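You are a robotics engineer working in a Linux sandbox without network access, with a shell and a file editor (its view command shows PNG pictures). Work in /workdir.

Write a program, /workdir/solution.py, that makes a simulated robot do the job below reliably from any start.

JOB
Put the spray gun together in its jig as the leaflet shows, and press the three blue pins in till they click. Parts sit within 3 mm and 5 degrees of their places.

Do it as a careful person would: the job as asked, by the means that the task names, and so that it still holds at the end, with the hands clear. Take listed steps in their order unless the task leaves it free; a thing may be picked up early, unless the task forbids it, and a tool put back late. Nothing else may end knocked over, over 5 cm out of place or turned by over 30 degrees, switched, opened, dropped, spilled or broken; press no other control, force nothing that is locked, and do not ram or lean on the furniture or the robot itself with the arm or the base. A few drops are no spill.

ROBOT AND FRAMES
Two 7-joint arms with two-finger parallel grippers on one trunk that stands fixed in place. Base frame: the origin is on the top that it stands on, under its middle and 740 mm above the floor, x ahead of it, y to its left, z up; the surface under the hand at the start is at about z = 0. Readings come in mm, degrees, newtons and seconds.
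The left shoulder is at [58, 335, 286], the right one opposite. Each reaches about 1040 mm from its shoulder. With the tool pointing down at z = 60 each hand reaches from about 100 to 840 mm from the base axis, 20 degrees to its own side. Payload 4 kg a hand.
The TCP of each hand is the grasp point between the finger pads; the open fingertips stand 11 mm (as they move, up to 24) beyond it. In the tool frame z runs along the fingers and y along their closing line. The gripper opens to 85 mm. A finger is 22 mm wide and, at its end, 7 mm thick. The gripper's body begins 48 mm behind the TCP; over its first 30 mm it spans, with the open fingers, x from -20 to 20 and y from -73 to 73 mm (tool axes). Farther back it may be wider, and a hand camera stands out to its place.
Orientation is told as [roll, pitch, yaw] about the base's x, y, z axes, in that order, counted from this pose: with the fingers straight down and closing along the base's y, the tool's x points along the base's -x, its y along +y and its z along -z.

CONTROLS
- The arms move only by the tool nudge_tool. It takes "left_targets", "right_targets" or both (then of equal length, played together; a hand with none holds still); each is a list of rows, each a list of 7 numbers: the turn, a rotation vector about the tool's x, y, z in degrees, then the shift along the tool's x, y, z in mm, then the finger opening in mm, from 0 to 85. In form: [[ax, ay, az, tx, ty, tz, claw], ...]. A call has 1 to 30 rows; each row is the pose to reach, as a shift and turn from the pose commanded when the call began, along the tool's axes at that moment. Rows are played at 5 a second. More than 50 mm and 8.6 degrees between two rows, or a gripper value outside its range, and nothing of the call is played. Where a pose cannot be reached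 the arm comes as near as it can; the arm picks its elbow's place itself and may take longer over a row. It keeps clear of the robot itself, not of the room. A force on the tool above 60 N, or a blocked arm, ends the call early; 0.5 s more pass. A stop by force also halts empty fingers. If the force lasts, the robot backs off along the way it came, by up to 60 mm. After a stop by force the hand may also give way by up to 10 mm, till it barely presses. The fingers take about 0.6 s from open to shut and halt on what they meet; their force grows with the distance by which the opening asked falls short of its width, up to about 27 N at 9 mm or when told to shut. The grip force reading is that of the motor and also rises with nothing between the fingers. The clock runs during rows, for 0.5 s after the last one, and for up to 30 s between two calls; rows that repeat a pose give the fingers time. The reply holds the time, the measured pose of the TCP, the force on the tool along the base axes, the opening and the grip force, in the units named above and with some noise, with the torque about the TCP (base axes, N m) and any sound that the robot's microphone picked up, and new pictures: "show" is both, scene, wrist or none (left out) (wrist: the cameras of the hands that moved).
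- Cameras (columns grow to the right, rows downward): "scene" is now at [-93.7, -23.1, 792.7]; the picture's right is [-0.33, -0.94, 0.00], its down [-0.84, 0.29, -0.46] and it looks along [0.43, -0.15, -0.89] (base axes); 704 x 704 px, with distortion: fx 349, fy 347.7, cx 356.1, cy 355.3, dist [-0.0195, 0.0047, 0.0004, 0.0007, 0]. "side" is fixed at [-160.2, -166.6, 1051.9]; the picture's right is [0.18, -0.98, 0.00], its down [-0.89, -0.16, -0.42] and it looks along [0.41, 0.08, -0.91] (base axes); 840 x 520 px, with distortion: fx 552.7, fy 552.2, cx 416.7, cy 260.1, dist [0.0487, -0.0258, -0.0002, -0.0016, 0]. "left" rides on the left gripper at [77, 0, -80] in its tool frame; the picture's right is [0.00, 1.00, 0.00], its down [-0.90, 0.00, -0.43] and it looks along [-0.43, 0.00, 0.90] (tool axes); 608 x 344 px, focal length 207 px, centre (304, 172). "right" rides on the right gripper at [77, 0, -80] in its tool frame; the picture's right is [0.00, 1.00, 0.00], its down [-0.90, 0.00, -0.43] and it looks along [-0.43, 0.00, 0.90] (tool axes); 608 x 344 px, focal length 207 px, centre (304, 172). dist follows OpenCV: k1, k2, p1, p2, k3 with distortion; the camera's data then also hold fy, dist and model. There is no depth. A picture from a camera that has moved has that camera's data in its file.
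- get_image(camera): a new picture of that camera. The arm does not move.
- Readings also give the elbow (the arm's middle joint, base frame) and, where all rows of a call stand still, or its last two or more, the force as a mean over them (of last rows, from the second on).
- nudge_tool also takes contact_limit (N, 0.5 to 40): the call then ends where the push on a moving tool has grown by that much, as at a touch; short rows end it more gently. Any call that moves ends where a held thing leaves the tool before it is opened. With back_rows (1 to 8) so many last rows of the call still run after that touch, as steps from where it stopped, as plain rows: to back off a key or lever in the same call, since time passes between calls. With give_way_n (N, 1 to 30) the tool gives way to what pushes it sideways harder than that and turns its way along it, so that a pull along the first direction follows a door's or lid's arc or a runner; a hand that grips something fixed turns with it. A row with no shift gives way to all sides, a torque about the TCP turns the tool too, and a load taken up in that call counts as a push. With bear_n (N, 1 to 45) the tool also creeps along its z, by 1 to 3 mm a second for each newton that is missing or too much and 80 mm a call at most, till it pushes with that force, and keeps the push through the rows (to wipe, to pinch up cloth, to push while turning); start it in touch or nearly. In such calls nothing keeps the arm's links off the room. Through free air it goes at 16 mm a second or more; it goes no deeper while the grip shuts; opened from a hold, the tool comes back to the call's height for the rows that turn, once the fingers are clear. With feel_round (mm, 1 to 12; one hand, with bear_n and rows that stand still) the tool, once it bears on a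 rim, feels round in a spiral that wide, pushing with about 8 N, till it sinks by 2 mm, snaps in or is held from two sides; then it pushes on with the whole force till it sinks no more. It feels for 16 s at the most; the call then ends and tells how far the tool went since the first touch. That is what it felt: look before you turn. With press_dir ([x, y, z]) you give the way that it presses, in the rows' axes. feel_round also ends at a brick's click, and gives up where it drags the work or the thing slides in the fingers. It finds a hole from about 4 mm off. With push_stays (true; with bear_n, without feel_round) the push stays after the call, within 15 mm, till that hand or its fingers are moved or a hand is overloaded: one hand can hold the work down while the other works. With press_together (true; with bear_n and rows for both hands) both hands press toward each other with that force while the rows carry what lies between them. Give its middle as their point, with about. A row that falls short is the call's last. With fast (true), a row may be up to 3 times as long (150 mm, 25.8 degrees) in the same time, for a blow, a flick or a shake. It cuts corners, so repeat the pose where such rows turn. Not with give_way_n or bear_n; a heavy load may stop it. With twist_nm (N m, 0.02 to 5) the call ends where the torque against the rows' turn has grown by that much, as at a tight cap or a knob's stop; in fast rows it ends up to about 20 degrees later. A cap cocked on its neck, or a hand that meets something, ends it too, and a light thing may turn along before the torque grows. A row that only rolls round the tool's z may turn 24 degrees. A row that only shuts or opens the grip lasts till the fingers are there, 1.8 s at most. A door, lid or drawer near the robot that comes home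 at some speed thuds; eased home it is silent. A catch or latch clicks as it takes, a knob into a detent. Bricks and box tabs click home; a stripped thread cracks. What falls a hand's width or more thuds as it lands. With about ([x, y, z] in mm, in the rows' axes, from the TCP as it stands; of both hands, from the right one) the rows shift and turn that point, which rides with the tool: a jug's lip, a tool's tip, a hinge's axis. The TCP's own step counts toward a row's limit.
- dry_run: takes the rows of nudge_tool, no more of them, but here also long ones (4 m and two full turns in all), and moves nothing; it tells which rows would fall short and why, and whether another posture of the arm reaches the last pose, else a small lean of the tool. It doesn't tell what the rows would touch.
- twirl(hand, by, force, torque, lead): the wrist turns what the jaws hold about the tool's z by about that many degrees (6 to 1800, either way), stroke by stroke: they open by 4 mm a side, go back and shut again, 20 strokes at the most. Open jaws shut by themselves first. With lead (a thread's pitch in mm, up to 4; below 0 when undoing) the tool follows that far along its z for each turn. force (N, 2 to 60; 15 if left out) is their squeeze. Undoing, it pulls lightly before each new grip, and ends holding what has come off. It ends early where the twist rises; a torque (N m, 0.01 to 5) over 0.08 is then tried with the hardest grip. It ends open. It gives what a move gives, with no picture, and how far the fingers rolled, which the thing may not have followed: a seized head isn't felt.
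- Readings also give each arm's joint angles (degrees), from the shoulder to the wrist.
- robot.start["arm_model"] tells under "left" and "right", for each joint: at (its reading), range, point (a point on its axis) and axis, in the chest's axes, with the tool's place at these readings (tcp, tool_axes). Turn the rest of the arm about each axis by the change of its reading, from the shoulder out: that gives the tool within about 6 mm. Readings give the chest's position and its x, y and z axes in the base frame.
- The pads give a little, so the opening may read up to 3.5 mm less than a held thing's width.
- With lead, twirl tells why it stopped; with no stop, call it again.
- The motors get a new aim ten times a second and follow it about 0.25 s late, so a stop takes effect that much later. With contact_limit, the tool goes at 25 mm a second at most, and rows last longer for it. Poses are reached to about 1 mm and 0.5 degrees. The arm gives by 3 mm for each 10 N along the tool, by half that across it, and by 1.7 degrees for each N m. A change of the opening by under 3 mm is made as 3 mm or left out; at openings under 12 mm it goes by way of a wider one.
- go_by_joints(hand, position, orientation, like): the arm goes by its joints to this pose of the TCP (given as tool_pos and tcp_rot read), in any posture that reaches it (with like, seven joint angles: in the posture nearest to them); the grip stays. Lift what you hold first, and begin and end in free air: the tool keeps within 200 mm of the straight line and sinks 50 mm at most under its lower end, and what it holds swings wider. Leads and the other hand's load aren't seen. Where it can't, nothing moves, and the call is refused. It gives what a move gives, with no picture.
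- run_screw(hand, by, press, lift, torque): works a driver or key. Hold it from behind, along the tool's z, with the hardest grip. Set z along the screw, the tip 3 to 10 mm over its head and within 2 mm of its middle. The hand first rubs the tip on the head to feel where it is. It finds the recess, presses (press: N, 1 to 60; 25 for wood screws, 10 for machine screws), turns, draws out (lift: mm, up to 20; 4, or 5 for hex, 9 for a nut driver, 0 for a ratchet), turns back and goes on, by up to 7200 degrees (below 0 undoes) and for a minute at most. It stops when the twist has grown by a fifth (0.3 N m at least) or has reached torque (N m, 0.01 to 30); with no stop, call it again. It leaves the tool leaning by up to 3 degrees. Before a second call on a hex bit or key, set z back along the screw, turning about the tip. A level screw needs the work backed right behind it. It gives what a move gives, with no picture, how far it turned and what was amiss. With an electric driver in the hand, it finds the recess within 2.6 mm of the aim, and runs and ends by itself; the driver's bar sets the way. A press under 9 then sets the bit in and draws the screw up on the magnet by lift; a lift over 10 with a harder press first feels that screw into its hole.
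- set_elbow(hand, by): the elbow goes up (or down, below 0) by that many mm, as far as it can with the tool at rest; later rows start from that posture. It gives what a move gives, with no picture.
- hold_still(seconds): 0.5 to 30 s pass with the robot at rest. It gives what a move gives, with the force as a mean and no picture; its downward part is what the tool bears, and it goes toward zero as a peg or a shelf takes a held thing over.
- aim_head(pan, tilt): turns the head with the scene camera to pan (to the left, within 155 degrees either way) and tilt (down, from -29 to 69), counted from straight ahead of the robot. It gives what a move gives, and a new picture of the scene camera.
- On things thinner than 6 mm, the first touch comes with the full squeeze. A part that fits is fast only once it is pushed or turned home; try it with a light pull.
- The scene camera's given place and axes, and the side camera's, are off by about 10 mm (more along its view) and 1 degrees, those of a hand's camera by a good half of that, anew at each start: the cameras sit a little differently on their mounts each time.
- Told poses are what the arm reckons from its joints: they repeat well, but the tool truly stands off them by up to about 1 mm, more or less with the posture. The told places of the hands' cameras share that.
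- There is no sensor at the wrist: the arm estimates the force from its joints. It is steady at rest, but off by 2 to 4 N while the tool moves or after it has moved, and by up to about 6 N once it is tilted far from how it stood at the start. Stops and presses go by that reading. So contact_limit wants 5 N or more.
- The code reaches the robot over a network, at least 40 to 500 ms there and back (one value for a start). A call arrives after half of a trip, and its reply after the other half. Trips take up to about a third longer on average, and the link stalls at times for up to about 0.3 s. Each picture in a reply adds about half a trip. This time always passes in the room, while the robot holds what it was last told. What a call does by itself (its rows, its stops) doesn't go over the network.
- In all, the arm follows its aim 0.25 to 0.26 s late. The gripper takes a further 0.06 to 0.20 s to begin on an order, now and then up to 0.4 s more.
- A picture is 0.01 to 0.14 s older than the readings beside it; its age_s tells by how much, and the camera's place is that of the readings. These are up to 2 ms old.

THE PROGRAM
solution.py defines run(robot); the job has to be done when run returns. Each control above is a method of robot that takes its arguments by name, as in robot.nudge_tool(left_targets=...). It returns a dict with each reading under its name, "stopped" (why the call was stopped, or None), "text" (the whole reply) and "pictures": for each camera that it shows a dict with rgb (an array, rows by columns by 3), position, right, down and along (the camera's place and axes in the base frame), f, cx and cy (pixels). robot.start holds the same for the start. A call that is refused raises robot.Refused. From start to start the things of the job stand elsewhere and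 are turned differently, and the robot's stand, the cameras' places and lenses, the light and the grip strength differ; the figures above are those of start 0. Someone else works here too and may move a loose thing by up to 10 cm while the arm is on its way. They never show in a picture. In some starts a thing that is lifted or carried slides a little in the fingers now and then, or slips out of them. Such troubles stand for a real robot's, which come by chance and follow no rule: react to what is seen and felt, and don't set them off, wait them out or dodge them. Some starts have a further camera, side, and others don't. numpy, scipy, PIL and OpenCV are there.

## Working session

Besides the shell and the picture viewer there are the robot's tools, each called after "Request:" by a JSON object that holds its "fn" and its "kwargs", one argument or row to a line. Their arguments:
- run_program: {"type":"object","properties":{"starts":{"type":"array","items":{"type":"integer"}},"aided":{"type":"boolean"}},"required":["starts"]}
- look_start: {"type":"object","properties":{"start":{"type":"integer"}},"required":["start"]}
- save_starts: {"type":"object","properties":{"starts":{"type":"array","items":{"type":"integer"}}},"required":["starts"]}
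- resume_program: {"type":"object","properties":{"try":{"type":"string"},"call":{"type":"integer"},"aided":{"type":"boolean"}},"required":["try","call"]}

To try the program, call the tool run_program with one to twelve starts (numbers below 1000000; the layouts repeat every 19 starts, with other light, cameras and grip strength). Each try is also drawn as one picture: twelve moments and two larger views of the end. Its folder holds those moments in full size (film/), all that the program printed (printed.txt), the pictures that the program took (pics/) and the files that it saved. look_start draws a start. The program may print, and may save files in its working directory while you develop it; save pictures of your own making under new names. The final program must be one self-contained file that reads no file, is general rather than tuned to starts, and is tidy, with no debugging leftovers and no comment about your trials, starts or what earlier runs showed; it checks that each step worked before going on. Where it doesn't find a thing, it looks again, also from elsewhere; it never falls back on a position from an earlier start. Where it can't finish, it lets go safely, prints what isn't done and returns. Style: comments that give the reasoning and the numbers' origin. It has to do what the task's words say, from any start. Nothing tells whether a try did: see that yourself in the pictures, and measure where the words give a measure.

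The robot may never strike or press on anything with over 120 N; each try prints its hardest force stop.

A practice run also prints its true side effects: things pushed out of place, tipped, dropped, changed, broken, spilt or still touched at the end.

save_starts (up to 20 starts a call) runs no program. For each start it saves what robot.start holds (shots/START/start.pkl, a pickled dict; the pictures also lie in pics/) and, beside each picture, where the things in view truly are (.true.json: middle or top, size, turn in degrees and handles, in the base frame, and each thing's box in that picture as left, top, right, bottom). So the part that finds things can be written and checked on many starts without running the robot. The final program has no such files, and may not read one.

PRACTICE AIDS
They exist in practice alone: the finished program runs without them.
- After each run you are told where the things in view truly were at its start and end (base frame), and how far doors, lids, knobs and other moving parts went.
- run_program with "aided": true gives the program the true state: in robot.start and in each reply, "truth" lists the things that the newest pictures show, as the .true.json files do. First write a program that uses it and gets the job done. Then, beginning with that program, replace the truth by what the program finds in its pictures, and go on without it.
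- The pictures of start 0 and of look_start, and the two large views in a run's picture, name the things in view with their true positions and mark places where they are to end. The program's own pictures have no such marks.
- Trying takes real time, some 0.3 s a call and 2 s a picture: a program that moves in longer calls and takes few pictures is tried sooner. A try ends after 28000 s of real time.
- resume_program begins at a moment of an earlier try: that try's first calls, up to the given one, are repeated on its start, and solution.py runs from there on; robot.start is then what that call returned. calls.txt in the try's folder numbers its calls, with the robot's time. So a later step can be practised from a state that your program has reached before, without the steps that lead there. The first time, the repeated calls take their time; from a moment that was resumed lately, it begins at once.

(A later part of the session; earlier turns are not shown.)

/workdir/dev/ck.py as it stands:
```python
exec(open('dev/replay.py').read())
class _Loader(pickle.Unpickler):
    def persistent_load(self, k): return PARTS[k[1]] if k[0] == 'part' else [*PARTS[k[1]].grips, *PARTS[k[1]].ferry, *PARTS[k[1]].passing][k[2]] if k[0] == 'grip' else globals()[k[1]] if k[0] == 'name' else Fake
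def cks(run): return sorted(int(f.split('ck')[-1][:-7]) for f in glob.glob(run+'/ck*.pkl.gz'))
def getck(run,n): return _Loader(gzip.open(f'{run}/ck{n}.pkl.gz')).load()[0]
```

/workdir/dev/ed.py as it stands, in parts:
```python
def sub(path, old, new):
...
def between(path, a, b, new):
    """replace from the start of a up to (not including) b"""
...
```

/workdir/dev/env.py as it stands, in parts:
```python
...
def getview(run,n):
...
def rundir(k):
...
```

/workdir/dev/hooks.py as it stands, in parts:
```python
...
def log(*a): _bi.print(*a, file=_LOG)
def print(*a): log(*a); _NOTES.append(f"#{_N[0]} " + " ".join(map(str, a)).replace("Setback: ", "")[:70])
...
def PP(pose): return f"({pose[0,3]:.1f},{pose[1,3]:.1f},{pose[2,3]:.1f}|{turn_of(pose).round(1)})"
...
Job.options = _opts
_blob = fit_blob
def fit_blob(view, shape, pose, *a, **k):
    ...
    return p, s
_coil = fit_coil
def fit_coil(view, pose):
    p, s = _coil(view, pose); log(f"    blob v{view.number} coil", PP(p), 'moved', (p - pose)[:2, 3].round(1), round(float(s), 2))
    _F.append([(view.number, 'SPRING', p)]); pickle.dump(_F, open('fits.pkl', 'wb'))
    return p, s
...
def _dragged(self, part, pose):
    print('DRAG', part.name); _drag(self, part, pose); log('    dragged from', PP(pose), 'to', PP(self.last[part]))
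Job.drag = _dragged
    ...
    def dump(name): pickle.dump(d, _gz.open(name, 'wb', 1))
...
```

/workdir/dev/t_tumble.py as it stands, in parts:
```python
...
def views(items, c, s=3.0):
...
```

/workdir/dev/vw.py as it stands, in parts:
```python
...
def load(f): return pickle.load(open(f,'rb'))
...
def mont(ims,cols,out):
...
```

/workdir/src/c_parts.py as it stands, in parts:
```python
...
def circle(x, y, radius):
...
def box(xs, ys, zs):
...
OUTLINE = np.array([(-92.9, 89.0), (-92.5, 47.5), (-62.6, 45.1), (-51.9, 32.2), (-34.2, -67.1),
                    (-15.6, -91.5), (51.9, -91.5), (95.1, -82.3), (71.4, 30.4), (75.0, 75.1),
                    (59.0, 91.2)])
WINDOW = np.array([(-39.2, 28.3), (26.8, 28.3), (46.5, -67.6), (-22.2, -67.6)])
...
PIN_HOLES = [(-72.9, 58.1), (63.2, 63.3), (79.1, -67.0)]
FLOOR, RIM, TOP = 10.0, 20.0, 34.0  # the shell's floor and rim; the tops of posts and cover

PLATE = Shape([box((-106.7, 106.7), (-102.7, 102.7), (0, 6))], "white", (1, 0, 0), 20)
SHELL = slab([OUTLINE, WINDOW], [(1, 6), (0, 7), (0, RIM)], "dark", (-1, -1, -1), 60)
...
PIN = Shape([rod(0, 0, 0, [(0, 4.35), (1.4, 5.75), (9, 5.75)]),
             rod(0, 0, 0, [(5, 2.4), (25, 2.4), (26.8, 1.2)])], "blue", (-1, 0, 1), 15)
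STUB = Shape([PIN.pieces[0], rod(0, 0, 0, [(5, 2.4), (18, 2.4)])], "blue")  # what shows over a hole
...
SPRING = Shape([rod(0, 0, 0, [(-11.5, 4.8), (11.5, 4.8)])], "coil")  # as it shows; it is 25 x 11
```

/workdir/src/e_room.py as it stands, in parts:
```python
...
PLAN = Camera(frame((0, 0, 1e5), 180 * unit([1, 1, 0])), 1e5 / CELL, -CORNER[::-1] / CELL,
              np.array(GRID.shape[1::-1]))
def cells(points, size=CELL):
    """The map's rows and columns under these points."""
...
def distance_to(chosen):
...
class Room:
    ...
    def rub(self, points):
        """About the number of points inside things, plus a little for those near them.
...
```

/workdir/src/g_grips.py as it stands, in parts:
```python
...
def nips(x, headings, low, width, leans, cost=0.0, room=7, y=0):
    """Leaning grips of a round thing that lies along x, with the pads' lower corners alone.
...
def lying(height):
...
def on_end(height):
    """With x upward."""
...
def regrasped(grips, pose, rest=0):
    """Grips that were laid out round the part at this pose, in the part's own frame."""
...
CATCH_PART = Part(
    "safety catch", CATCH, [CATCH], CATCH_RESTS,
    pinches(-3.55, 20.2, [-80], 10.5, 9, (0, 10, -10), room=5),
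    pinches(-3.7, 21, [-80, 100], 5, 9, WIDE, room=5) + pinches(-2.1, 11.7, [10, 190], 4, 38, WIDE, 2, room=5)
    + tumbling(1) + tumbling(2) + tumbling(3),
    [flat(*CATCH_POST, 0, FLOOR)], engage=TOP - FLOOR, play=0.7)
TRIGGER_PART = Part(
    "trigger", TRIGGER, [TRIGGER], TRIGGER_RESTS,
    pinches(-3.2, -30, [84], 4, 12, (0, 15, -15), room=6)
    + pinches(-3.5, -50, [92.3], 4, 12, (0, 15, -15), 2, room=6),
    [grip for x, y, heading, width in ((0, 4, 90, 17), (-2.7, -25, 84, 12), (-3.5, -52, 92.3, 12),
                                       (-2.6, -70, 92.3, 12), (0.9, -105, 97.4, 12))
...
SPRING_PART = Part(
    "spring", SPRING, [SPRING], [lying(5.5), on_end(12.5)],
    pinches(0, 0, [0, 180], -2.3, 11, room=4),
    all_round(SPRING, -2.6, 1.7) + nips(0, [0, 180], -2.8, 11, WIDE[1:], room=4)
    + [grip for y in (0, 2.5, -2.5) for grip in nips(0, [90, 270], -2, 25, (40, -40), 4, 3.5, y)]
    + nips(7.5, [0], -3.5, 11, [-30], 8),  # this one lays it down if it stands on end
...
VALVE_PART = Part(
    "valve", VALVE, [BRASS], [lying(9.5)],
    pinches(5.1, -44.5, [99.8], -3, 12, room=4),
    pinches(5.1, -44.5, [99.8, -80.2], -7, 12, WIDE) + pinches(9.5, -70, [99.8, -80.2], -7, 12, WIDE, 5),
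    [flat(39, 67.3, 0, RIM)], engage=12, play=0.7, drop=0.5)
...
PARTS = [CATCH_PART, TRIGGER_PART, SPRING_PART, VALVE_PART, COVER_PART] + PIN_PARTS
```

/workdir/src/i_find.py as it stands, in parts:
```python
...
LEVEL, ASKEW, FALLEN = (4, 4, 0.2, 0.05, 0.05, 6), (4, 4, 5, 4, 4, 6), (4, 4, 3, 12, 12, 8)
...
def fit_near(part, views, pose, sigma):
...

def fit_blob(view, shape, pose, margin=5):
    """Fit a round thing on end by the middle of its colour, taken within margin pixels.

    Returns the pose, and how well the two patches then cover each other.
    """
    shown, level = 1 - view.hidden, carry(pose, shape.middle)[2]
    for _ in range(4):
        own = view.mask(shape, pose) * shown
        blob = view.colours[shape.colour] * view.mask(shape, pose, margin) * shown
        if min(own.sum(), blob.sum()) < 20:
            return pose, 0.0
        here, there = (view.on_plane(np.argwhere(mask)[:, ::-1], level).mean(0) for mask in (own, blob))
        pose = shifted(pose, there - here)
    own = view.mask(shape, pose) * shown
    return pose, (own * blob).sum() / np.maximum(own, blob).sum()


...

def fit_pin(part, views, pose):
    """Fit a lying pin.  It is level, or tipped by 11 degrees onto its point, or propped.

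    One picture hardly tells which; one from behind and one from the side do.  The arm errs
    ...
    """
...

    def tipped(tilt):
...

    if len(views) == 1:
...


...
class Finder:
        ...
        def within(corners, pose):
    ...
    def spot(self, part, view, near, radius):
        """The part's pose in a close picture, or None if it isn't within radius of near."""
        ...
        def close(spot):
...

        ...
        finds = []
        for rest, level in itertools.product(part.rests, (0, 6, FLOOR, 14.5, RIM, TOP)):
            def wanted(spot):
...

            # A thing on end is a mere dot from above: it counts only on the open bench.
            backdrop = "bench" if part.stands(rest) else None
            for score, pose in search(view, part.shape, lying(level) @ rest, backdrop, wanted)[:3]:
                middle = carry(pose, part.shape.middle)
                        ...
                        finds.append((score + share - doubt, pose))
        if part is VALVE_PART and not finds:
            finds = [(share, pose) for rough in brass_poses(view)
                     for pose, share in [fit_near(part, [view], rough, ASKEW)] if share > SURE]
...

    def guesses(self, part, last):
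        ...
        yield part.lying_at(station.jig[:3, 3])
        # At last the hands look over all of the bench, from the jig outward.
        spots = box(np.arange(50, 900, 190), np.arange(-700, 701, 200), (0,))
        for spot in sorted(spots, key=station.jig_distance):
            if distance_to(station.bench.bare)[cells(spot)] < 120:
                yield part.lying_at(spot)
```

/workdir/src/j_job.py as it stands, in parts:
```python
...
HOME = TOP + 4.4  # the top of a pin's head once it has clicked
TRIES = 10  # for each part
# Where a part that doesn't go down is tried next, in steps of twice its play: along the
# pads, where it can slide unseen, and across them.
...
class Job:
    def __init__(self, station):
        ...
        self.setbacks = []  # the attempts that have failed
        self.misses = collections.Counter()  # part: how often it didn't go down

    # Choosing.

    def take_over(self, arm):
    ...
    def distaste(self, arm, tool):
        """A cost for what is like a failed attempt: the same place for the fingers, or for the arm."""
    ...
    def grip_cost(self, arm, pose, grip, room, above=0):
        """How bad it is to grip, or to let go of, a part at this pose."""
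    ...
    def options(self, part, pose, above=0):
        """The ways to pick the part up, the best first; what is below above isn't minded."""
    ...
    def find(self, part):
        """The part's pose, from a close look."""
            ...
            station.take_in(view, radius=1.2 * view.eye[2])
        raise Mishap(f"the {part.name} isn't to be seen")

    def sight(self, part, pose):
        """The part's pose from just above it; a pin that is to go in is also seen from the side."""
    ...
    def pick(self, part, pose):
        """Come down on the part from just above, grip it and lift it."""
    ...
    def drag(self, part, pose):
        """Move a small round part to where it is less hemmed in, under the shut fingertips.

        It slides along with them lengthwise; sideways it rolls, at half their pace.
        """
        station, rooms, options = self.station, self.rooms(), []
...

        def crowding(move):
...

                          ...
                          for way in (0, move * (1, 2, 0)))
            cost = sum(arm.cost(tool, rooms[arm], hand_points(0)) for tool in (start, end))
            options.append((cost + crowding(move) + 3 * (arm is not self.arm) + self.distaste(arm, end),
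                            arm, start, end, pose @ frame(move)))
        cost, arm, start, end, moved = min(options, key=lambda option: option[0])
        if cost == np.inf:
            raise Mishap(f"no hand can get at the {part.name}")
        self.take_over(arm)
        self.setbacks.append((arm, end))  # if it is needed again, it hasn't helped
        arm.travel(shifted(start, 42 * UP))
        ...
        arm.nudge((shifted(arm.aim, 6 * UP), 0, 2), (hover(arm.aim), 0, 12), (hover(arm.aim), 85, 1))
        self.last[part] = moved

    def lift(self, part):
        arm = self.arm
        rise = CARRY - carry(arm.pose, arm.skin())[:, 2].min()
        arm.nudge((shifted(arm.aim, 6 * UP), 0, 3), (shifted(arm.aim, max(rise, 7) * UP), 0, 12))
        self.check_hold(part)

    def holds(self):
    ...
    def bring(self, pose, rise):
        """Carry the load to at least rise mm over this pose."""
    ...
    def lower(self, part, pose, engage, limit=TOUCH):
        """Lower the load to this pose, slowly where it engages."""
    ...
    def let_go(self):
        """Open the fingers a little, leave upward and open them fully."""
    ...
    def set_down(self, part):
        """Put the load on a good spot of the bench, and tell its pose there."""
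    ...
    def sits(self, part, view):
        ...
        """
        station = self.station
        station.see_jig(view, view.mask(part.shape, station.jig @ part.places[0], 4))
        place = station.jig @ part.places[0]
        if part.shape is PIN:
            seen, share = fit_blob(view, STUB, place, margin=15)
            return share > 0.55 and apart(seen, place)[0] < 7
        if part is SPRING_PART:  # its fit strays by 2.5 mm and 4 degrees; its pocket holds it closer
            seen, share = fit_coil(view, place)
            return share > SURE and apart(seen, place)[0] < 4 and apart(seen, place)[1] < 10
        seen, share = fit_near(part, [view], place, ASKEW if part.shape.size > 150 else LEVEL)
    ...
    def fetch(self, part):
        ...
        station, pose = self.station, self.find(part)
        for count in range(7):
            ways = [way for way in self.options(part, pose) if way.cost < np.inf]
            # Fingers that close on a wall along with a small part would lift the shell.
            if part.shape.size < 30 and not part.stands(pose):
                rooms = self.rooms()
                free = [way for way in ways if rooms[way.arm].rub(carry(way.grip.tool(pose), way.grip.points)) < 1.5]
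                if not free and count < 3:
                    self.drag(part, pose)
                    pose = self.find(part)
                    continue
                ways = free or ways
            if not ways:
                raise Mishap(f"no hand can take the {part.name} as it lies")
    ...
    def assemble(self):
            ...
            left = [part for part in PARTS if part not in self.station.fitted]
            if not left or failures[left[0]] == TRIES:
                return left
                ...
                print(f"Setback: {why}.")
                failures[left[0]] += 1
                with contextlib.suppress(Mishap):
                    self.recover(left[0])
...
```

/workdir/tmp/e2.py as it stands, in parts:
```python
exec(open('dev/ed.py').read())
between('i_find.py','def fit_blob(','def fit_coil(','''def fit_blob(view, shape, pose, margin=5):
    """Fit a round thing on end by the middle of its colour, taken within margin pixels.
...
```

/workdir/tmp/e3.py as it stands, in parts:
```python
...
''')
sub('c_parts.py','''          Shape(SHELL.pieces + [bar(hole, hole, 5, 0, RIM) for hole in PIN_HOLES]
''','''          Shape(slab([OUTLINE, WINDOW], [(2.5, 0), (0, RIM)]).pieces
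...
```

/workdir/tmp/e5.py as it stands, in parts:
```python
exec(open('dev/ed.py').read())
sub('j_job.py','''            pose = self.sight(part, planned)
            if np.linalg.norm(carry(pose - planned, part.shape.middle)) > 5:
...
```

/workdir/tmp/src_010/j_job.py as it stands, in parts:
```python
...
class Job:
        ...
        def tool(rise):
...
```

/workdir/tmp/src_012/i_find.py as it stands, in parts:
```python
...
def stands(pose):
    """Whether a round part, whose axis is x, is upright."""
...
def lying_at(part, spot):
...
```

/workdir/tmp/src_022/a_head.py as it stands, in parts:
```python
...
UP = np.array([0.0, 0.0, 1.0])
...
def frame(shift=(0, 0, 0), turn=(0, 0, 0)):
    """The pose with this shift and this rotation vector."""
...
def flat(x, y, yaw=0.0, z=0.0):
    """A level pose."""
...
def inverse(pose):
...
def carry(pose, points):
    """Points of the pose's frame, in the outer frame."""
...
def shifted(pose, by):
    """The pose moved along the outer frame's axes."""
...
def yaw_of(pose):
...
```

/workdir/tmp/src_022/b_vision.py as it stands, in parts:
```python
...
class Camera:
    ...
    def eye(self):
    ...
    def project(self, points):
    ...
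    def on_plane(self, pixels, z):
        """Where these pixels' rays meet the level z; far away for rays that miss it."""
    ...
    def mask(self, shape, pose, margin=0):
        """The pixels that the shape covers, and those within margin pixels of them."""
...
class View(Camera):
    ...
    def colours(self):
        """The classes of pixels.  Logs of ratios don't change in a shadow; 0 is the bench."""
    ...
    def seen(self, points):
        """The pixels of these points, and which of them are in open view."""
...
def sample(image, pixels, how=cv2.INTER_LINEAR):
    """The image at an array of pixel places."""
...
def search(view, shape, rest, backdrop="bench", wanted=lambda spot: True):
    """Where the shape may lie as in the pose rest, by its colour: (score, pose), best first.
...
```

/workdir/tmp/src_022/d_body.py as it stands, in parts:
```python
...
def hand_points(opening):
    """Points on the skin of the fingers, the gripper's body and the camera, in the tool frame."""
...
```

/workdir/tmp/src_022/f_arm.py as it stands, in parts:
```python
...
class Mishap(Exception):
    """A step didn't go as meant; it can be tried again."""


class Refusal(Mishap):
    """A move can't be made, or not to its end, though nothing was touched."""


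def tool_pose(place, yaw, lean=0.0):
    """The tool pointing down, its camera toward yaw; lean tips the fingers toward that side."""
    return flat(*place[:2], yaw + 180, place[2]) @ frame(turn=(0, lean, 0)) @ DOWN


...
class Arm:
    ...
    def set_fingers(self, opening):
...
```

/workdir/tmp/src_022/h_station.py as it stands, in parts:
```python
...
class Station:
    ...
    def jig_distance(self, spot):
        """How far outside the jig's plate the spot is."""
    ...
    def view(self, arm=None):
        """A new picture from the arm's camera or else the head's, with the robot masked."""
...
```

```bash
cd /workdir; n=$(grep -n "don't get down" runs/025_start38/log.txt | head -1 | cut -d: -f1); sed -n "$((n-12)),$((n+12))p" runs/025_start38/log.txt | sed -e 's/ \+/ /g' | cut -c1-150; python3 - <<'E'
exec(open('dev/env.py').read())
import glob
m=0
for d in sorted(glob.glob('shots/*')):
    T={}
    for f in glob.glob(d+'/pics/*.true.json'):
        j=json.load(open(f)); 
        for t in (j if isinstance(j,list) else j.get('things',[])): T[(t['name'],round(t['centre'][0]))]=t
    sh=[t for t in T.values() if t['name']=='gun shell']
    if not sh: continue
    c=np.array(sh[0]['centre'][:2])
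    print(d[6:],[int(np.abs(np.array(t['centre'][:2])-c).max()-105) for t in T.values() if t['name'] in ('safety catch','trigger','trigger spring','gun valve','gun cover','push pin')],end='; ')
E
```

```text
 #100 310s l go (351.8,-209.3,75.4|237,1,-5) q[54,52,-11,70,6,55,-121] 
 #101 312s l go (352.5,-215.8,76.5|-90,-0,-0) q[68,54,13,64,-12,63,-145] 
 blob v102 coil (352.0,-220.3,11.5|[ -0. -0. -156.]) moved [-0.2 -0.9] 0.7
 options (352.0,-220.3,11.5|[ -0. -0. -156.]) 0 lF90:36.0 lF93:36.1 lF53:37.6 lF82:38.3 rub 3.9
 #103 316s l go (349.6,-210.7,75.9|218,0,13) q[58,59,-23,60,34,72,-124] 
 #104 322s l go (343.5,-200.9,74.9|114,-0,40) q[30,52,-45,114,130,30,-108] 
 blob v105 coil (352.7,-219.6,11.5|[ -0. -0. -150.]) moved [0.7 0.7] 0.56
 #106 328s l nu (348.3,-214.5,40.7|120,-0,41) gap 31.5 F[0, -4, 6] 
 TRUTH safety catch [298, -225, 19, -88, 2]
 TRUTH trigger [354, -197, 20, -91, 0]
 #107 329s l nu (348.3,-214.8,40.2|120,-0,41) gap 31.5 F[0, -7, 12] 
 #108 331s l nu (348.6,-214.6,40.2|119,-0,41) gap 31.2 F[0, -10, 17] 
Setback: the fingers don't get down to the spring.
 #109 333s l nu (347.9,-215.4,41.0|119,-1,41) gap 37.2 F[-1, -2, -1] 
 #110 336s l nu (344.7,-201.9,72.0|120,0,40) gap 85.2 F[2, -11, 5] 
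 TRUTH safety catch [311, -214, 47, -86, 32]
 TRUTH trigger [366, -181, 47, -91, 34]
 TRUTH gun shell [375, -181, 50, -89, 32]
===== spring at call 110
 #111 340s l go (401.8,-148.4,76.8|120,-0,25) q[28,48,-40,102,68,26,-50] 
 TRUTH safety catch [367, -163, 32, -59, 17]
 TRUTH trigger [419, -124, 36, -79, 17]
 TRUTH gun shell [429, -123, 38, -78, 17]
 TRUTH leaflet [611, -291, 133, -85, 0]
 fit v112 PLATE [-0.2 0.3 -0.1 -0.4] 0.77/249
0 [97, 315, 149, 144, 226, 123, 279, 147]; 1 [159, 124, 139, 250, 215, 287, 26, 268]; 10 [294, 100, 131, 158, 167, 166, 313, 30]; 11 [233, 114, 131, 202, 226, 156, 248, 75]; 12 [82, 187, 139, 187, 190, 106, 11, 109]; 13 [115, 125, 158, 217, 220, 186, 296, 169]; 14 [300, 88, 139, 256, 225, 237, 187, 142]; 15 [292, 105, 158, 161, 214, 148, 96, 289]; 16 [61, 85, 139, 138, 217, 327, 25, 99]; 17 [143, 56, 139, 229, 145, 136, 323, 285]; 18 [316, 118, 139, 227, 216, 174, 39, 128]; 2 [75, 33, 139, 204, 171, 166, 282, 91]; 3 [48, 67, 172, 198, 201, 35, 310, 172]; 4 [263, 86, 139, 204, 217, 96, 162, 318]; 5 [278, 100, 139, 172, 155, 294, 27, 289]; 6 [41, 128, 159, 179, 216, 288, 24, 114]; 7 [266, 69, 139, 200, 219, 303, 117, 151]; 8 [154, 18, 157, 232, 178, 324, 103, 80]; 9 [113, 129, 139, 107, 238, 93, 265, 48]; 
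```

```bash
cd /workdir; cp -r src tmp/src_025; cat dev/ed.py; cat > tmp/e1.py <<'E'
exec(open('dev/ed.py').read())
sub('f_arm.py','''    """A step didn't go as meant; it can be tried again."""

''','''    """A step didn't go as meant; it can be tried again."""

    weight = 1  # how many of a part's tries it uses up


class Missing(Mishap):
    """A search of the whole bench has come to nothing."""

    weight = 4

''')
sub('j_job.py','''raise Mishap(f"the {part.name} isn't to be seen")''','''raise Missing(f"the {part.name} isn't to be seen")''')
sub('j_job.py','''            if not left or failures[left[0]] == TRIES:''','''            if not left or failures[left[0]] >= TRIES:''')
sub('j_job.py','''                failures[left[0]] += 1
''','''                failures[left[0]] += getattr(why, "weight", 1)
''')
sub('i_find.py','''        # At last the hands look over all of the bench, from the jig outward.
''','''        # At last the hands look over the bench, from the jig outward; the kit is laid out near it.
''')
sub('i_find.py','''            if distance_to(station.bench.bare)[cells(spot)] < 120:''','''            if station.jig_distance(spot) < 420 and distance_to(station.bench.bare)[cells(spot)] < 120:''')
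sub('j_job.py','''        arm = self.arm
        arm.set_fingers(arm.gap + 6)
        arm.load = None
''','''        arm = self.arm
        if arm.opening == 0:  # if they never shut, they may stand in a tight spot and would wedge
            arm.set_fingers(arm.gap + 6)
        arm.load = None
''')
sub('i_find.py','''        station = self.station
        if within(OUTLINE, station.jig) and not within(WINDOW, station.jig):
''','''        station = self.station
        if station.case is SHELL and any(PLAN.mask(part.shape, station.jig @ place)[cells(spot)]
                                         for part, place in station.fitted.items()):
            return LEVER
        if within(OUTLINE, station.jig) and not within(WINDOW, station.jig):
''')
sub('i_find.py','''(0, 6, FLOOR, 14.5, RIM, TOP)):''','''(0, 6, FLOOR, 14.5, RIM, LEVER, TOP)):''')
sub('c_parts.py','''FLOOR, RIM, TOP = 10.0, 20.0, 34.0  # the shell's floor and rim; the tops of posts and cover
''','''FLOOR, RIM = 10.0, 20.0  # of the shell
LEVER, TOP = 29.0, 34.0  # the tops of catch and trigger on their posts; those of posts and cover
''')
sub('i_find.py','''        if part is VALVE_PART and not finds:
''','''        on_post = station.jig @ part.places[0]
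        if part in (CATCH_PART, TRIGGER_PART) and close(on_post[:3, 3]):  # the post spoils its image
            fits = [fit_near(part, [view], on_post @ flat(0, 0, turn), LEVEL) for turn in (0, -20, 20)]
            finds += [(2 * share, pose) for pose, share in fits if share > 0.7]
        if part is VALVE_PART and not finds:
''')
sub('j_job.py','''        for count in range(7):
            ways = [way for way in self.options(part, pose) if way.cost < np.inf]
            # Fingers that close on a wall along with a small part would lift the shell.
            if part.shape.size < 30 and not part.stands(pose):
                rooms = self.rooms()
                free = [way for way in ways if rooms[way.arm].rub(carry(way.grip.tool(pose), way.grip.points)) < 1.5]
                if not free and count < 3:
                    self.drag(part, pose)
                    pose = self.find(part)
                    continue
                ways = free or ways
''','''        for _ in range(7):
            ways = [way for way in self.options(part, pose) if way.cost < np.inf]
            # Fingers that close on a wall along with a small part would lift the shell.
            if part.shape.size < 30 and not part.stands(pose):
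                rooms = self.rooms()
                rubs = [rooms[way.arm].rub(carry(way.grip.tool(pose), way.grip.points)) for way in ways]
                hemmed = min(rubs, default=np.inf) > FREE
                if hemmed and self.drags[part] < DRAGS and self.drag(part, pose):
                    pose = self.find(part)
                    continue
                ways = [way for way, rub in zip(ways, rubs) if rub <= (GRAZING if hemmed else FREE)]
''')
sub('j_job.py','''TRIES = 10  # for each part
''','''TRIES, DRAGS = 10, 6  # for each part
FREE, GRAZING = 1.5, 5  # rubs: a corner of a finger in the map's spare cell, and an edge of it
''')
sub('j_job.py','''        self.misses = collections.Counter()  # part: how often it didn't go down
''','''        self.misses = collections.Counter()  # part: how often it didn't go down
        self.drags = collections.Counter()  # part: how often it was dragged
''')
sub('j_job.py','''        It slides along with them lengthwise; sideways it rolls, at half their pace.
''','''        It slides along with them lengthwise; sideways it rolls, at half their pace.  Tells
        whether there was room for that.
''')
sub('j_job.py','''            cost = sum(arm.cost(tool, rooms[arm], hand_points(0)) for tool in (start, end))
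            options.append((cost + crowding(move) + 3 * (arm is not self.arm) + self.distaste(arm, end),
                            arm, start, end, pose @ frame(move)))
        cost, arm, start, end, moved = min(options, key=lambda option: option[0])
        if cost == np.inf:
            raise Mishap(f"no hand can get at the {part.name}")
        self.take_over(arm)
''','''            if all(rooms[arm].rub(carry(tool, hand_points(0))) < GRAZING for tool in (start, end)):
                cost = sum(arm.cost(tool, rooms[arm], hand_points(0)) for tool in (start, end))
                cost += crowding(move) + 3 * (arm is not self.arm) + self.distaste(arm, end)
                options.append((cost, arm, start, end, pose @ frame(move)))
        cost, *best = min(options, key=lambda option: option[0], default=[np.inf])
        if cost == np.inf:
            return False
        arm, start, end, moved = best
        self.take_over(arm)
        self.drags[part] += 1
''')
sub('j_job.py','''        self.last[part] = moved

''','''        self.last[part] = moved
        return True

''')
E
python3 tmp/e1.py; sed -i "s/    print('DRAG', part.name); _drag(self, part, pose); log('    dragged from', PP(pose), 'to', PP(self.last\[part\]))/    r = _drag(self, part, pose); print('DRAG' if r else 'NODRAG', part.name); log('    dragged from', PP(pose), 'to', PP(self.last[part])); return r/" dev/hooks.py; grep -n "def _dragged" -A1 dev/hooks.py; grep -n "set_fingers\|, 0, [0-9]" src/j_job.py | head -40; python3 dev/build.py dev/hooks.py; python3 dev/undef.py | grep -v "unused local"
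```

```text
def sub(path, old, new):
    path='/workdir/src/'+path; s=open(path).read()
    assert s.count(old)==1,(path,s.count(old),old[:60])
    open(path,'w').write(s.replace(old,new))
def between(path, a, b, new):
    """replace from the start of a up to (not including) b"""
    path='/workdir/src/'+path; s=open(path).read()
    assert s.count(a)==1,(path,s.count(a),a); i=s.index(a); j=len(s) if b is None else s.index(b,i+1)
    open(path,'w').write(s[:i]+new+s[j:])
77:def _dragged(self, part, pose):
78-    r = _drag(self, part, pose); print('DRAG' if r else 'NODRAG', part.name); log('    dragged from', PP(pose), 'to', PP(self.last[part])); return r
89:        poses = [pose @ frame(turn=(turn, 0, 0)) for turn in range(0, 360, 30 if part.stands(pose) else 360)]
177:        arm.set_fingers(0)
183:        miss = frame(miss[:3, 3] * [1, 0, 1], turn_of(miss) * [0, 1, 0])
212:            ((-9, 0, 9), (-2, 2)), (range(-16, 17, 4), range(-18, 19, 4))))
237:        arm.set_fingers(0)
238:        arm.nudge((shifted(start, 16 * UP), 0, 6), (shifted(start, -3 * UP), 0, 1.5), contact_limit=TOUCH)
239:        arm.nudge((shifted(arm.aim, (end - start)[:3, 3]), 0, 2), bear_n=6)
240:        arm.nudge((shifted(arm.aim, 6 * UP), 0, 2), (hover(arm.aim), 0, 12), (hover(arm.aim), 85, 1))
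247:        arm.nudge((shifted(arm.aim, 6 * UP), 0, 3), (shifted(arm.aim, max(rise, 7) * UP), 0, 12))
290:        for spot, yaw, roll in itertools.product(box(range(250, 600, 100), (-120, 0, 120), (85, 130, 180)),
306:        taker.set_fingers(30)
316:            idle.set_fingers(35)
341:            arm.set_fingers(arm.gap + 6)
379:                arm.nudge((arm.aim, 0, 1), bear_n=9, feel_round=4, press_dir=(-arm.aim[2, :3]).tolist())
403:            arm.nudge((shifted(home, -(0.3 * push + 2) * UP), 0, 1.5), contact_limit=push)
408:        arm.nudge((shifted(home, 36 * UP), 0, 8), (shifted(home, 36 * UP), 85, 1))
430:        shift = carry(seen - place, [(0, 0, 0), part.shape.middle]) * [1, 1, 0.7]
undefined self in top
undefined pose in top
unused globals ['_HELD', '_K', '_os', '_time', 'restore', 'toppled']
```

```bash
cd /workdir; cat > dev/t_spot.py <<'E'
# t_spot.py RUN part view...: what spot finds in these pictures, against the truth
exec(open('dev/ck.py').read())
run=rundir(sys.argv[1]); part=PARTS[int(sys.argv[2])]
name={0:'safety catch',1:'trigger',2:'trigger spring'}[int(sys.argv[2])]
for n in map(int,sys.argv[3:]):
    job=getck(run,max(k for k in cks(run) if k<=n)); v=getview(run,n)
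    t=[t for t in v.d['truth'] if t['name']==name]
    if not t: print(n,'not in view'); continue
    t=t[0]; t0=time.time()
    p=job.finder.spot(part,v,np.array(t['centre'])+(10,10,0),140)
    print(n,t['centre'],t['yaw'],'->',None if p is None else (carry(p,part.shape.middle),round(yaw_of(p),1),p[2,2].round(2)),round(time.time()-t0,1))
E
python3 dev/t_spot.py 25_39 0 468 479; python3 dev/t_spot.py 25_40 2 127; ls runs/025_start41/v{09,10}*.pkl | tr '\n' ' '
```

```text
468 [300.0, -231.0, 19.0] -108.0 -> (array([ 298.89, -230.96,   18.98]), -108.1, np.float64(1.0)) 2.6
479 [300.0, -231.0, 19.0] -108.0 -> (array([ 299.4 , -230.07,   19.13]), -108.3, np.float64(1.0)) 1.7
127 [307.0, -146.0, 34.0] 105.0 -> (array([ 306.44, -146.7 ,   34.5 ]), -75.0, np.float64(1.0)) 1.5
runs/025_start41/v098.pkl runs/025_start41/v1001.pkl runs/025_start41/v1006.pkl runs/025_start41/v1012.pkl runs/025_start41/v1017.pkl runs/025_start41/v1021.pkl runs/025_start41/v1027.pkl runs/025_start41/v1032.pkl runs/025_start41/v1034.pkl runs/025_start41/v1037.pkl runs/025_start41/v1039.pkl runs/025_start41/v104.pkl runs/025_start41/v1043.pkl runs/025_start41/v1047.pkl runs/025_start41/v1050.pkl runs/025_start41/v1052.pkl runs/025_start41/v1055.pkl runs/025_start41/v1059.pkl runs/025_start41/v1063.pkl runs/025_start41/v1067.pkl runs/025_start41/v1071.pkl runs/025_start41/v1073.pkl runs/025_start41/v1075.pkl runs/025_start41/v1078.pkl runs/025_start41/v108.pkl runs/025_start41/v1081.pkl runs/025_start41/v1083.pkl runs/025_start41/v1088.pkl runs/025_start41/v1094.pkl runs/025_start41/v1097.pkl 
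```

```bash
cd /workdir; python3 - <<'E'
exec(open('dev/env.py').read())
ims=[]
for r,ns in (('25_41',(98,104,108)),('25_42',None)):
    run=rundir(r)
    if ns is None:
        ns=[]
        for f in sorted(glob.glob(run+'/v???.pkl')):
            n=int(f[-7:-4]); 
            if 90<n<330:
                d=load(f); t=[t for t in d['truth'] or [] if t['name']=='trigger spring']
                if t and d['tool'] is not None and abs(t[0]['centre'][2]-19)<1.5 and np.linalg.norm((d['pose'][:3,3]-t[0]['centre']))<260: ns.append(n)
        ns=ns[:3]
    for n in ns:
        v=getview(run,n); t=[t for t in v.d['truth'] if t['name']=='trigger spring']
        if not t: continue
        t=t[0]; print(r,n,t['centre'],t['yaw'],t.get('tilt'),t['size'])
        u=v.project(np.array(t['centre'])).astype(int); c=v.rgb[max(u[1]-35,0):u[1]+35,max(u[0]-35,0):u[0]+35,::-1]
        ims.append(cv2.resize(np.uint8(np.clip(c,0,255)),(350,350),interpolation=cv2.INTER_CUBIC)[::-1,::-1].copy())
mont(ims,3,'tmp/a.png')
E
```

```text
25_41 98 [369.0, -136.0, 19.0] 43.0 90 [25.0, 11.0, 11.0]
25_41 104 [369.0, -136.0, 19.0] 43.0 90 [25.0, 11.0, 11.0]
25_41 108 [369.0, -136.0, 19.0] 43.0 90 [25.0, 11.0, 11.0]
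25_42 92 [364.0, -162.0, 19.0] -177.0 90 [25.0, 11.0, 11.0]
25_42 94 [364.0, -162.0, 19.0] -177.0 90 [25.0, 11.0, 11.0]
25_42 96 [364.0, -162.0, 19.0] -177.0 90 [25.0, 11.0, 11.0]
```

View /workdir/tmp/a.png

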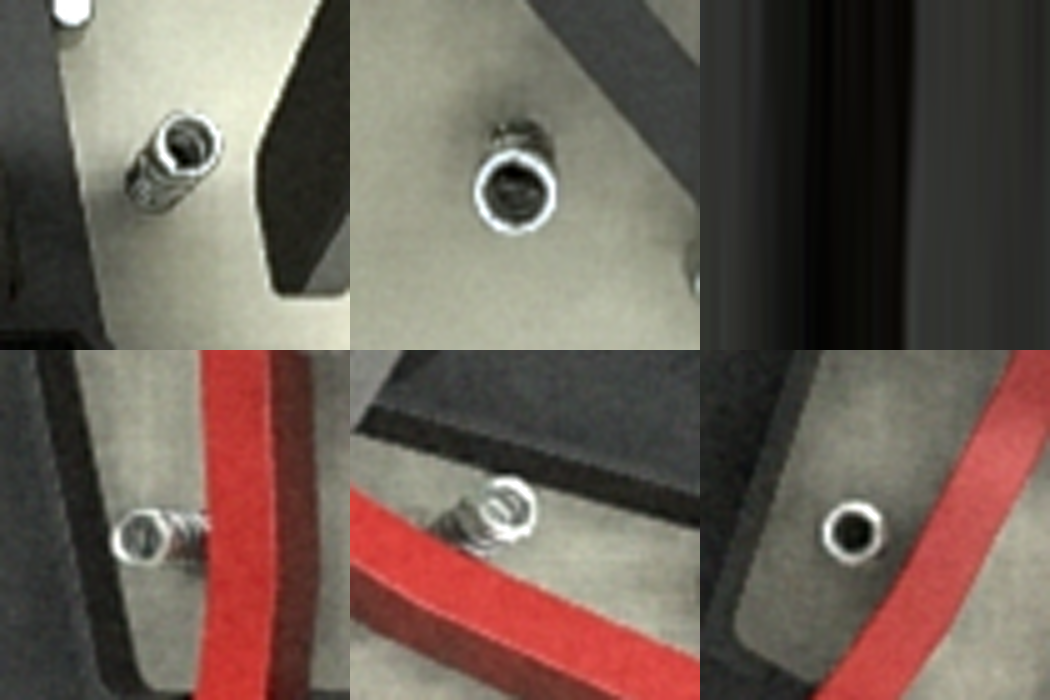

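```bash
cd /workdir; cat > tmp/e2.py <<'E'
exec(open('dev/ed.py').read())
sub('i_find.py','''def fit_pin(part, views, pose):
''','''def fit_ring(view, pose):
    """Fit a spring on end by its top turn, which is lighter than its bore and what is round it.

    Returns the pose, and the share of the turn of which that is true.
    """
    shifts = box(*[np.arange(-8, 8.1, 0.5)] * 2, (0,))
    rings = pose[:3, 3] + [lift(circle(0, 0, radius), 12.5) for radius in (4.8, 2, 7.5)]
    light = sample(view.rgb, view.project(shifts[:, None, None] + rings), cv2.INTER_CUBIC).mean(3)
    lead = light[:, 0] / (light[:, 1:].max(1) + 20)
    best = np.minimum(lead, 1.6).mean(1).argmax()
    return shifted(pose, shifts[best]), (lead[best] > 1.1).mean()


def fit_pin(part, views, pose):
''')
E
python3 tmp/e2.py; cat > dev/t_ring.py <<'E'
exec(open('dev/env.py').read())
rows=[];ims=[]
for run in sorted(glob.glob('runs/0[12]*')):
    if not os.path.exists(run+'/log.txt'): continue
    L=[l for l in open(run+'/log.txt') if 'TRUTH trigger spring' in l]
    import re
    T=[json.loads(l[l.index('['):]) for l in L]
    if not any(t[2] in (12,13,18,19,22,23,32,33) and abs(t[4]-90)<3 for t in T): continue
    k=0
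    for f in sorted(glob.glob(run+'/v???.pkl')):
        n=int(f[-7:-4]); d=load(f)
        t=[t for t in d['truth'] or [] if t['name']=='trigger spring']
        if not t or d['tool'] is None or d['load'] is not None: continue
        t=t[0]; c=np.array(t['centre'])
        if not (round(c[2]) in (12,13,18,19,22,23,32,33) and abs(t.get('tilt',0)-90)<3): continue
        v=getview(run,n); far=np.linalg.norm(v.eye-c)
        if far>260 or not v.seen(c[None])[1][0]: continue
        p,s=fit_ring(v,frame(c+(3,-2,0))@on_end(0)); k+=1
        print(run[5:],n,c,int(far),(p[:2,3]-c[:2]).round(1),s)
        u=v.project(c).astype(int); cr=v.rgb[max(u[1]-25,0):u[1]+25,max(u[0]-25,0):u[0]+25,::-1]
        im=cv2.resize(np.uint8(np.clip(cr,0,255)),(150,150),interpolation=cv2.INTER_CUBIC); cv2.putText(im,f'{s:.2f}',(2,14),0,.5,(0,0,255),1); ims.append(im)
        if k>=7: break
mont(ims,10,'tmp/a.png')
E
python3 dev/t_ring.py
```

```text
025_start41 98 [ 369. -136.   19.] 183 [-0.5 -0.5] 0.4
025_start41 104 [ 369. -136.   19.] 142 [0.5 0.5] 0.9
025_start41 126 [ 369. -136.   19.] 259 [-2.   0.5] 0.15
025_start41 241 [ 369. -136.   19.] 183 [-0.5  0. ] 0.35
025_start41 245 [ 369. -136.   19.] 142 [-0.5  0.5] 0.65
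025_start41 383 [ 369. -136.   19.] 183 [0. 0.] 0.65
025_start41 388 [ 369. -136.   19.] 143 [-0.5  0.5] 0.3
025_start42 83 [ 364. -162.   19.] 189 [ 0.  -0.5] 0.5
025_start42 85 [ 364. -162.   19.] 162 [ 1.  -0.5] 1.0
025_start42 90 [ 364. -162.   19.] 240 [-3. -1.] 0.9
025_start42 92 [ 364. -162.   19.] 207 [3.5 2.5] 0.4
025_start42 94 [ 364. -162.   19.] 200 [6. 6.] 0.25
025_start42 96 [ 364. -162.   19.] 181 [ 3.  -0.5] 1.0
025_start42 110 [ 364. -162.   19.] 180 [1.  0.5] 0.55
```

View /workdir/tmp/a.png

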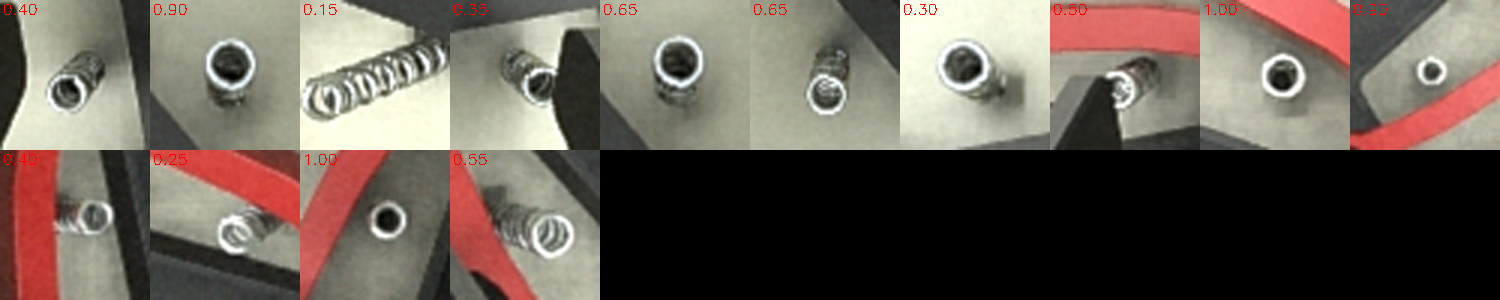

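```bash
cd /workdir; cat > dev/t_ring2.py <<'E'
exec(open('dev/env.py').read())
def ring2(view,pose):
    shifts = box(*[np.arange(-8, 8.1, 0.5)] * 2, (0,))
    rings = pose[:3, 3] + [lift(circle(0, 0, radius), 12.5) for radius in (4.8, 3, 6.6)]
    light = sample(view.rgb, view.project(shifts[:, None, None] + rings), cv2.INTER_CUBIC).mean(3)
    lead = light[:, 0] - np.maximum(light[:, 1]+10, light[:, 2])
    best = np.minimum(lead, 50).mean(1).argmax()
    return shifted(pose, shifts[best]), (lead[best] > 12).mean()
pos=[('25_41',n) for n in (98,104,241,245,383,388)]+[('25_42',n) for n in (83,85,90,92,94,96,110)]
for r,n in pos:
    v=getview(rundir(r),n); c=np.array([t for t in v.d['truth'] if t['name']=='trigger spring'][0]['centre'])
    F=[(s,p) for s,p in search(v,SPRING,lying(6)@on_end(12.5),None,lambda s:np.linalg.norm((s-c)[:2])<140)]
    k=[i for i,(s,p) in enumerate(F) if np.linalg.norm((p[:3,3]-c)[:2])<9]
    p,s=ring2(v,frame(c+(3,-2,0))@on_end(0))
    print(r,n,(p[:2,3]-c[:2]).round(1),s,'search rank',k,[round(F[i][0],2) for i in k],len(F))
neg=[]
for run in sorted(glob.glob('runs/022*')):
    for f in sorted(glob.glob(run+'/v0[3-9]?.pkl'))[::2]:
        n=int(f[-7:-4]); v=getview(run,n)
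        if v.d['tool'] is None or v.d['load'] is not None or v.d['plate'] is None: continue
        c=v.d['jig'][:3,3]
        for lv in (6,10):
          for s,p in search(v,SPRING,lying(lv)@on_end(12.5),None,lambda s:np.abs((s-c)[:2]).max()<110 and np.linalg.norm(s-v.eye)<260)[:5]:
            if s>0.3: q,sh=ring2(v,p); neg.append((sh,run[5:],n,lv,carry(inverse(v.d['jig']),q[:3,3]).round()))
neg.sort(key=lambda a:-a[0]); print(len(neg))
for a in neg[:14]: print(a)
E
python3 dev/t_ring2.py
```

```text
25_41 98 [-0.5 -0.5] 0.55 search rank [0] [0.36] 4
25_41 104 [0.5 0.5] 1.0 search rank [0] [0.81] 2
25_41 241 [-0.5  0. ] 0.5 search rank [1] [0.37] 4
25_41 245 [0.  0.5] 0.95 search rank [0, 1] [0.46, 0.42] 2
25_41 383 [0. 0.] 0.9 search rank [0] [0.64] 1
25_41 388 [-0.5  0.5] 0.85 search rank [0] [0.26] 1
25_42 83 [ 1.  -0.5] 0.5 search rank [1] [0.31] 4
25_42 85 [ 0.5 -0.5] 1.0 search rank [] [] 6
25_42 90 [-3. -1.] 1.0 search rank [0] [0.9] 9
25_42 92 [3.5 2.5] 0.5 search rank [0] [0.43] 6
25_42 94 [10.5 -0.5] 0.25 search rank [0] [0.35] 7
25_42 96 [ 3.  -0.5] 0.9 search rank [0] [0.91] 6
25_42 110 [1.  0.5] 0.95 search rank [0] [0.5] 4
146
(np.float64(0.6), '022_start30', 70, 10, array([-17.,  63.,  23.]))
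(np.float64(0.55), '022_start30', 70, 6, array([-19.,  62.,  19.]))
(np.float64(0.55), '022_start30', 70, 10, array([-16.,  63.,  23.]))
(np.float64(0.55), '022_start34', 79, 6, array([-9., 60., 19.]))
(np.float64(0.5), '022_start35', 83, 6, array([-70.,  81.,  19.]))
(np.float64(0.5), '022_start35', 83, 10, array([-69.,  80.,  23.]))
(np.float64(0.45), '022_start30', 75, 6, array([-67.,  59.,  19.]))
(np.float64(0.45), '022_start30', 75, 10, array([-64.,  61.,  23.]))
(np.float64(0.45), '022_start32', 30, 6, array([ 39., -87.,  18.]))
(np.float64(0.45), '022_start32', 30, 6, array([ 39., -87.,  18.]))
(np.float64(0.45), '022_start32', 30, 10, array([ 38., -85.,  22.]))
(np.float64(0.45), '022_start32', 30, 10, array([ 46., -85.,  22.]))
(np.float64(0.45), '022_start33', 90, 10, array([-25.,  63.,  23.]))
(np.float64(0.45), '022_start33', 96, 6, array([ 68., -86.,  19.]))
```

```bash
cd /workdir; cat > tmp/e3.py <<'E'
exec(open('dev/ed.py').read())
between('i_find.py','def fit_ring(view, pose):','def fit_pin(part, views, pose):','''def fit_ring(view, pose):
    """Fit a spring on end by its top turn, which is lighter than its bore and what is round it.

    Returns the pose, and the square of the share of the turn of which that is true: other
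    things come to two thirds by chance.
    """
    shifts = box(*[np.arange(-8, 8.1, 0.5)] * 2, (0,))
    rings = pose[:3, 3] + [lift(circle(0, 0, radius), 12.5) for radius in (4.8, 3, 6.6)]
    light = sample(view.rgb, view.project(shifts[:, None, None] + rings), cv2.INTER_CUBIC).mean(3)
    lead = light[:, 0] - np.maximum(light[:, 1] + 10, light[:, 2])
    best = np.minimum(lead, 50).mean(1).argmax()
    return shifted(pose, shifts[best]), (lead[best] > 12).mean() ** 2


''')
sub('i_find.py','''        if part is SPRING_PART:
            return fit_blob(view, SPRING, pose) if part.stands(pose) else fit_coil(view, pose)
''','''        if part is SPRING_PART:  # only the first picture is sure to be from straight above
            return fit_ring(views[0], pose) if part.stands(pose) else fit_coil(view, pose)
''')
sub('i_find.py','''            # A thing on end is a mere dot from above: it counts only on the open bench.
            backdrop = "bench" if part.stands(rest) else None
''','''            # A pin on its head is a mere dot from above: it counts only on the open bench.
            backdrop = "bench" if part.shape is PIN and part.stands(rest) else None
''')
between('i_find.py','def fit_blob(view, shape, pose, margin=5):','def fit_coil(view, pose):','''def fit_stub(view, pose):
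    """Fit a pin that stands in a hole by the middle of the blue within 15 pixels of it.

    Returns the pose, and how well the two patches then cover each other.
    """
    shown, level = 1 - view.hidden, carry(pose, STUB.middle)[2]
    for _ in range(4):
        own = view.mask(STUB, pose) * shown
        blob = view.colours[STUB.colour] * view.mask(STUB, pose, 15) * shown
        if min(own.sum(), blob.sum()) < 20:
            return pose, 0.0
        here, there = (view.on_plane(np.argwhere(mask)[:, ::-1], level).mean(0) for mask in (own, blob))
        pose = shifted(pose, there - here)
    own = view.mask(STUB, pose) * shown
    return pose, (own * blob).sum() / np.maximum(own, blob).sum()


''')
sub('j_job.py','fit_blob(view, STUB, place, margin=15)','fit_stub(view, place)')
s=open('dev/hooks.py').read()
a=s.index('_blob = fit_blob'); b=s.index('_coil = fit_coil')
s=s[:a]+'''_blob = fit_stub
def fit_stub(view, pose):
    p, s = _blob(view, pose); log(f"    blob v{view.number}", PP(p), 'moved', (p - pose)[:2, 3].round(1), round(float(s), 2))
    _F.append([(view.number, 'STUB', p)]); pickle.dump(_F, open('fits.pkl', 'wb'))
    return p, s
_ring = fit_ring
def fit_ring(view, pose):
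    p, s = _ring(view, pose); log(f"    blob v{view.number} ring", PP(p), 'moved', (p - pose)[:2, 3].round(1), round(float(s), 2))
    return p, s
'''+s[b:]
open('dev/hooks.py','w').write(s)
E
python3 tmp/e3.py; python3 dev/t_spot.py 25_41 2 98 104 241 245 383 388;  python3 dev/t_spot.py 25_42 2 83 85 90 92 96 110
cat > dev/stand.py <<'E'

# ---- stress test: the spring is stood on its end in a few places; the job ends once it is in ----
_fetch = Job.fetch; _PLACES = [None, (18, -20, 6), (-75, -20, 6), (62, -50, 10)]; TRIES = 8; del PARTS[3:]
_G = regrasped(nips(-7.5, [0], -3.5, 11, [60]), np.eye(4))[0]; SPRING_PART.passing = [] ; _DONE = [0]
_insert = Job.insert
def _fetched(self, part):
    st = self.station
    if part is not SPRING_PART or _DONE[0] >= len(_PLACES): return _fetch(self, part)
    def stand(self, part, place):
        self.set_down(part); raise StopIteration
    Job.insert = stand
    try: _fetch(self, part)
    except StopIteration: pass
    finally: Job.insert = _insert
    pose = self.find(part); rooms = self.rooms(); spot = _PLACES[_DONE[0]]; _DONE[0] += 1
    base = frame(pose[:3, 3] * [1, 1, 0]) if spot is None else st.jig @ frame(spot)
    best = min(((self.grip_cost(arm, p, _G, rooms[arm]) + self.grip_cost(arm, t, _G, rooms[arm]), arm, p, t) for arm in rooms
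                for p in (pose, pose @ flat(0, 0, 180)) for yaw in range(0, 360, 30) for t in [base @ flat(0, 0, yaw) @ frame((0, 0, 12.5), (0, 90, 0))]), key=lambda a: a[0])
    _, arm, p, t = best; self.take_over(arm); self.grip = _G
    self.pick(part, self.sight(part, p)); self.bring(t, 30); self.lower(part, shifted(t, 0.5 * UP), 3); self.let_go(); self.grip = None
    self.last[part] = part.lying_at(t[:3, 3]); self.attempt = None
    raise Mishap(f'STOOD {spot}')
Job.fetch = _fetched
E
cat dev/build.py
```

```text
98 [369.0, -136.0, 19.0] 43.0 -> None 0.9
104 [369.0, -136.0, 19.0] 43.0 -> (array([ 369.2 , -135.61,   18.5 ]), -18.0, np.float64(0.0)) 0.4
241 [369.0, -136.0, 19.0] 43.0 -> None 1.0
245 [369.0, -136.0, 19.0] 43.0 -> (array([ 368.69, -135.59,   18.5 ]), -13.5, np.float64(0.0)) 0.5
383 [369.0, -136.0, 19.0] 43.0 -> (array([ 368.44, -136.23,   18.5 ]), -10.5, np.float64(0.0)) 0.4
388 [369.0, -136.0, 19.0] 43.0 -> None 0.3
83 [364.0, -162.0, 19.0] -177.0 -> None 1.6
85 [364.0, -162.0, 19.0] -177.0 -> None 2.3
90 [364.0, -162.0, 19.0] -177.0 -> (array([ 361.11, -162.89,   18.5 ]), -19.5, np.float64(0.0)) 3.0
92 [364.0, -162.0, 19.0] -177.0 -> None 1.4
96 [364.0, -162.0, 19.0] -177.0 -> (array([ 367.19, -162.77,   18.5 ]), -9.0, np.float64(0.0)) 2.4
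110 [364.0, -162.0, 19.0] -177.0 -> (array([ 364.88, -161.48,   18.5 ]), -15.0, np.float64(0.0)) 1.3
import glob,sys
parts=[open(f).read() for f in sorted(glob.glob('/workdir/src/*.py'))]
parts+=[open(f).read() for f in sys.argv[1:]]
open('/workdir/solution.py','w').write(''.join(parts)); compile(''.join(parts),'solution.py','exec')
```

```bash
cd /workdir; rm -rf runs/025_start40 runs/025_start38 runs/025_start43; python3 dev/build.py dev/hooks.py dev/stand.py
```

```text
(no output)
```

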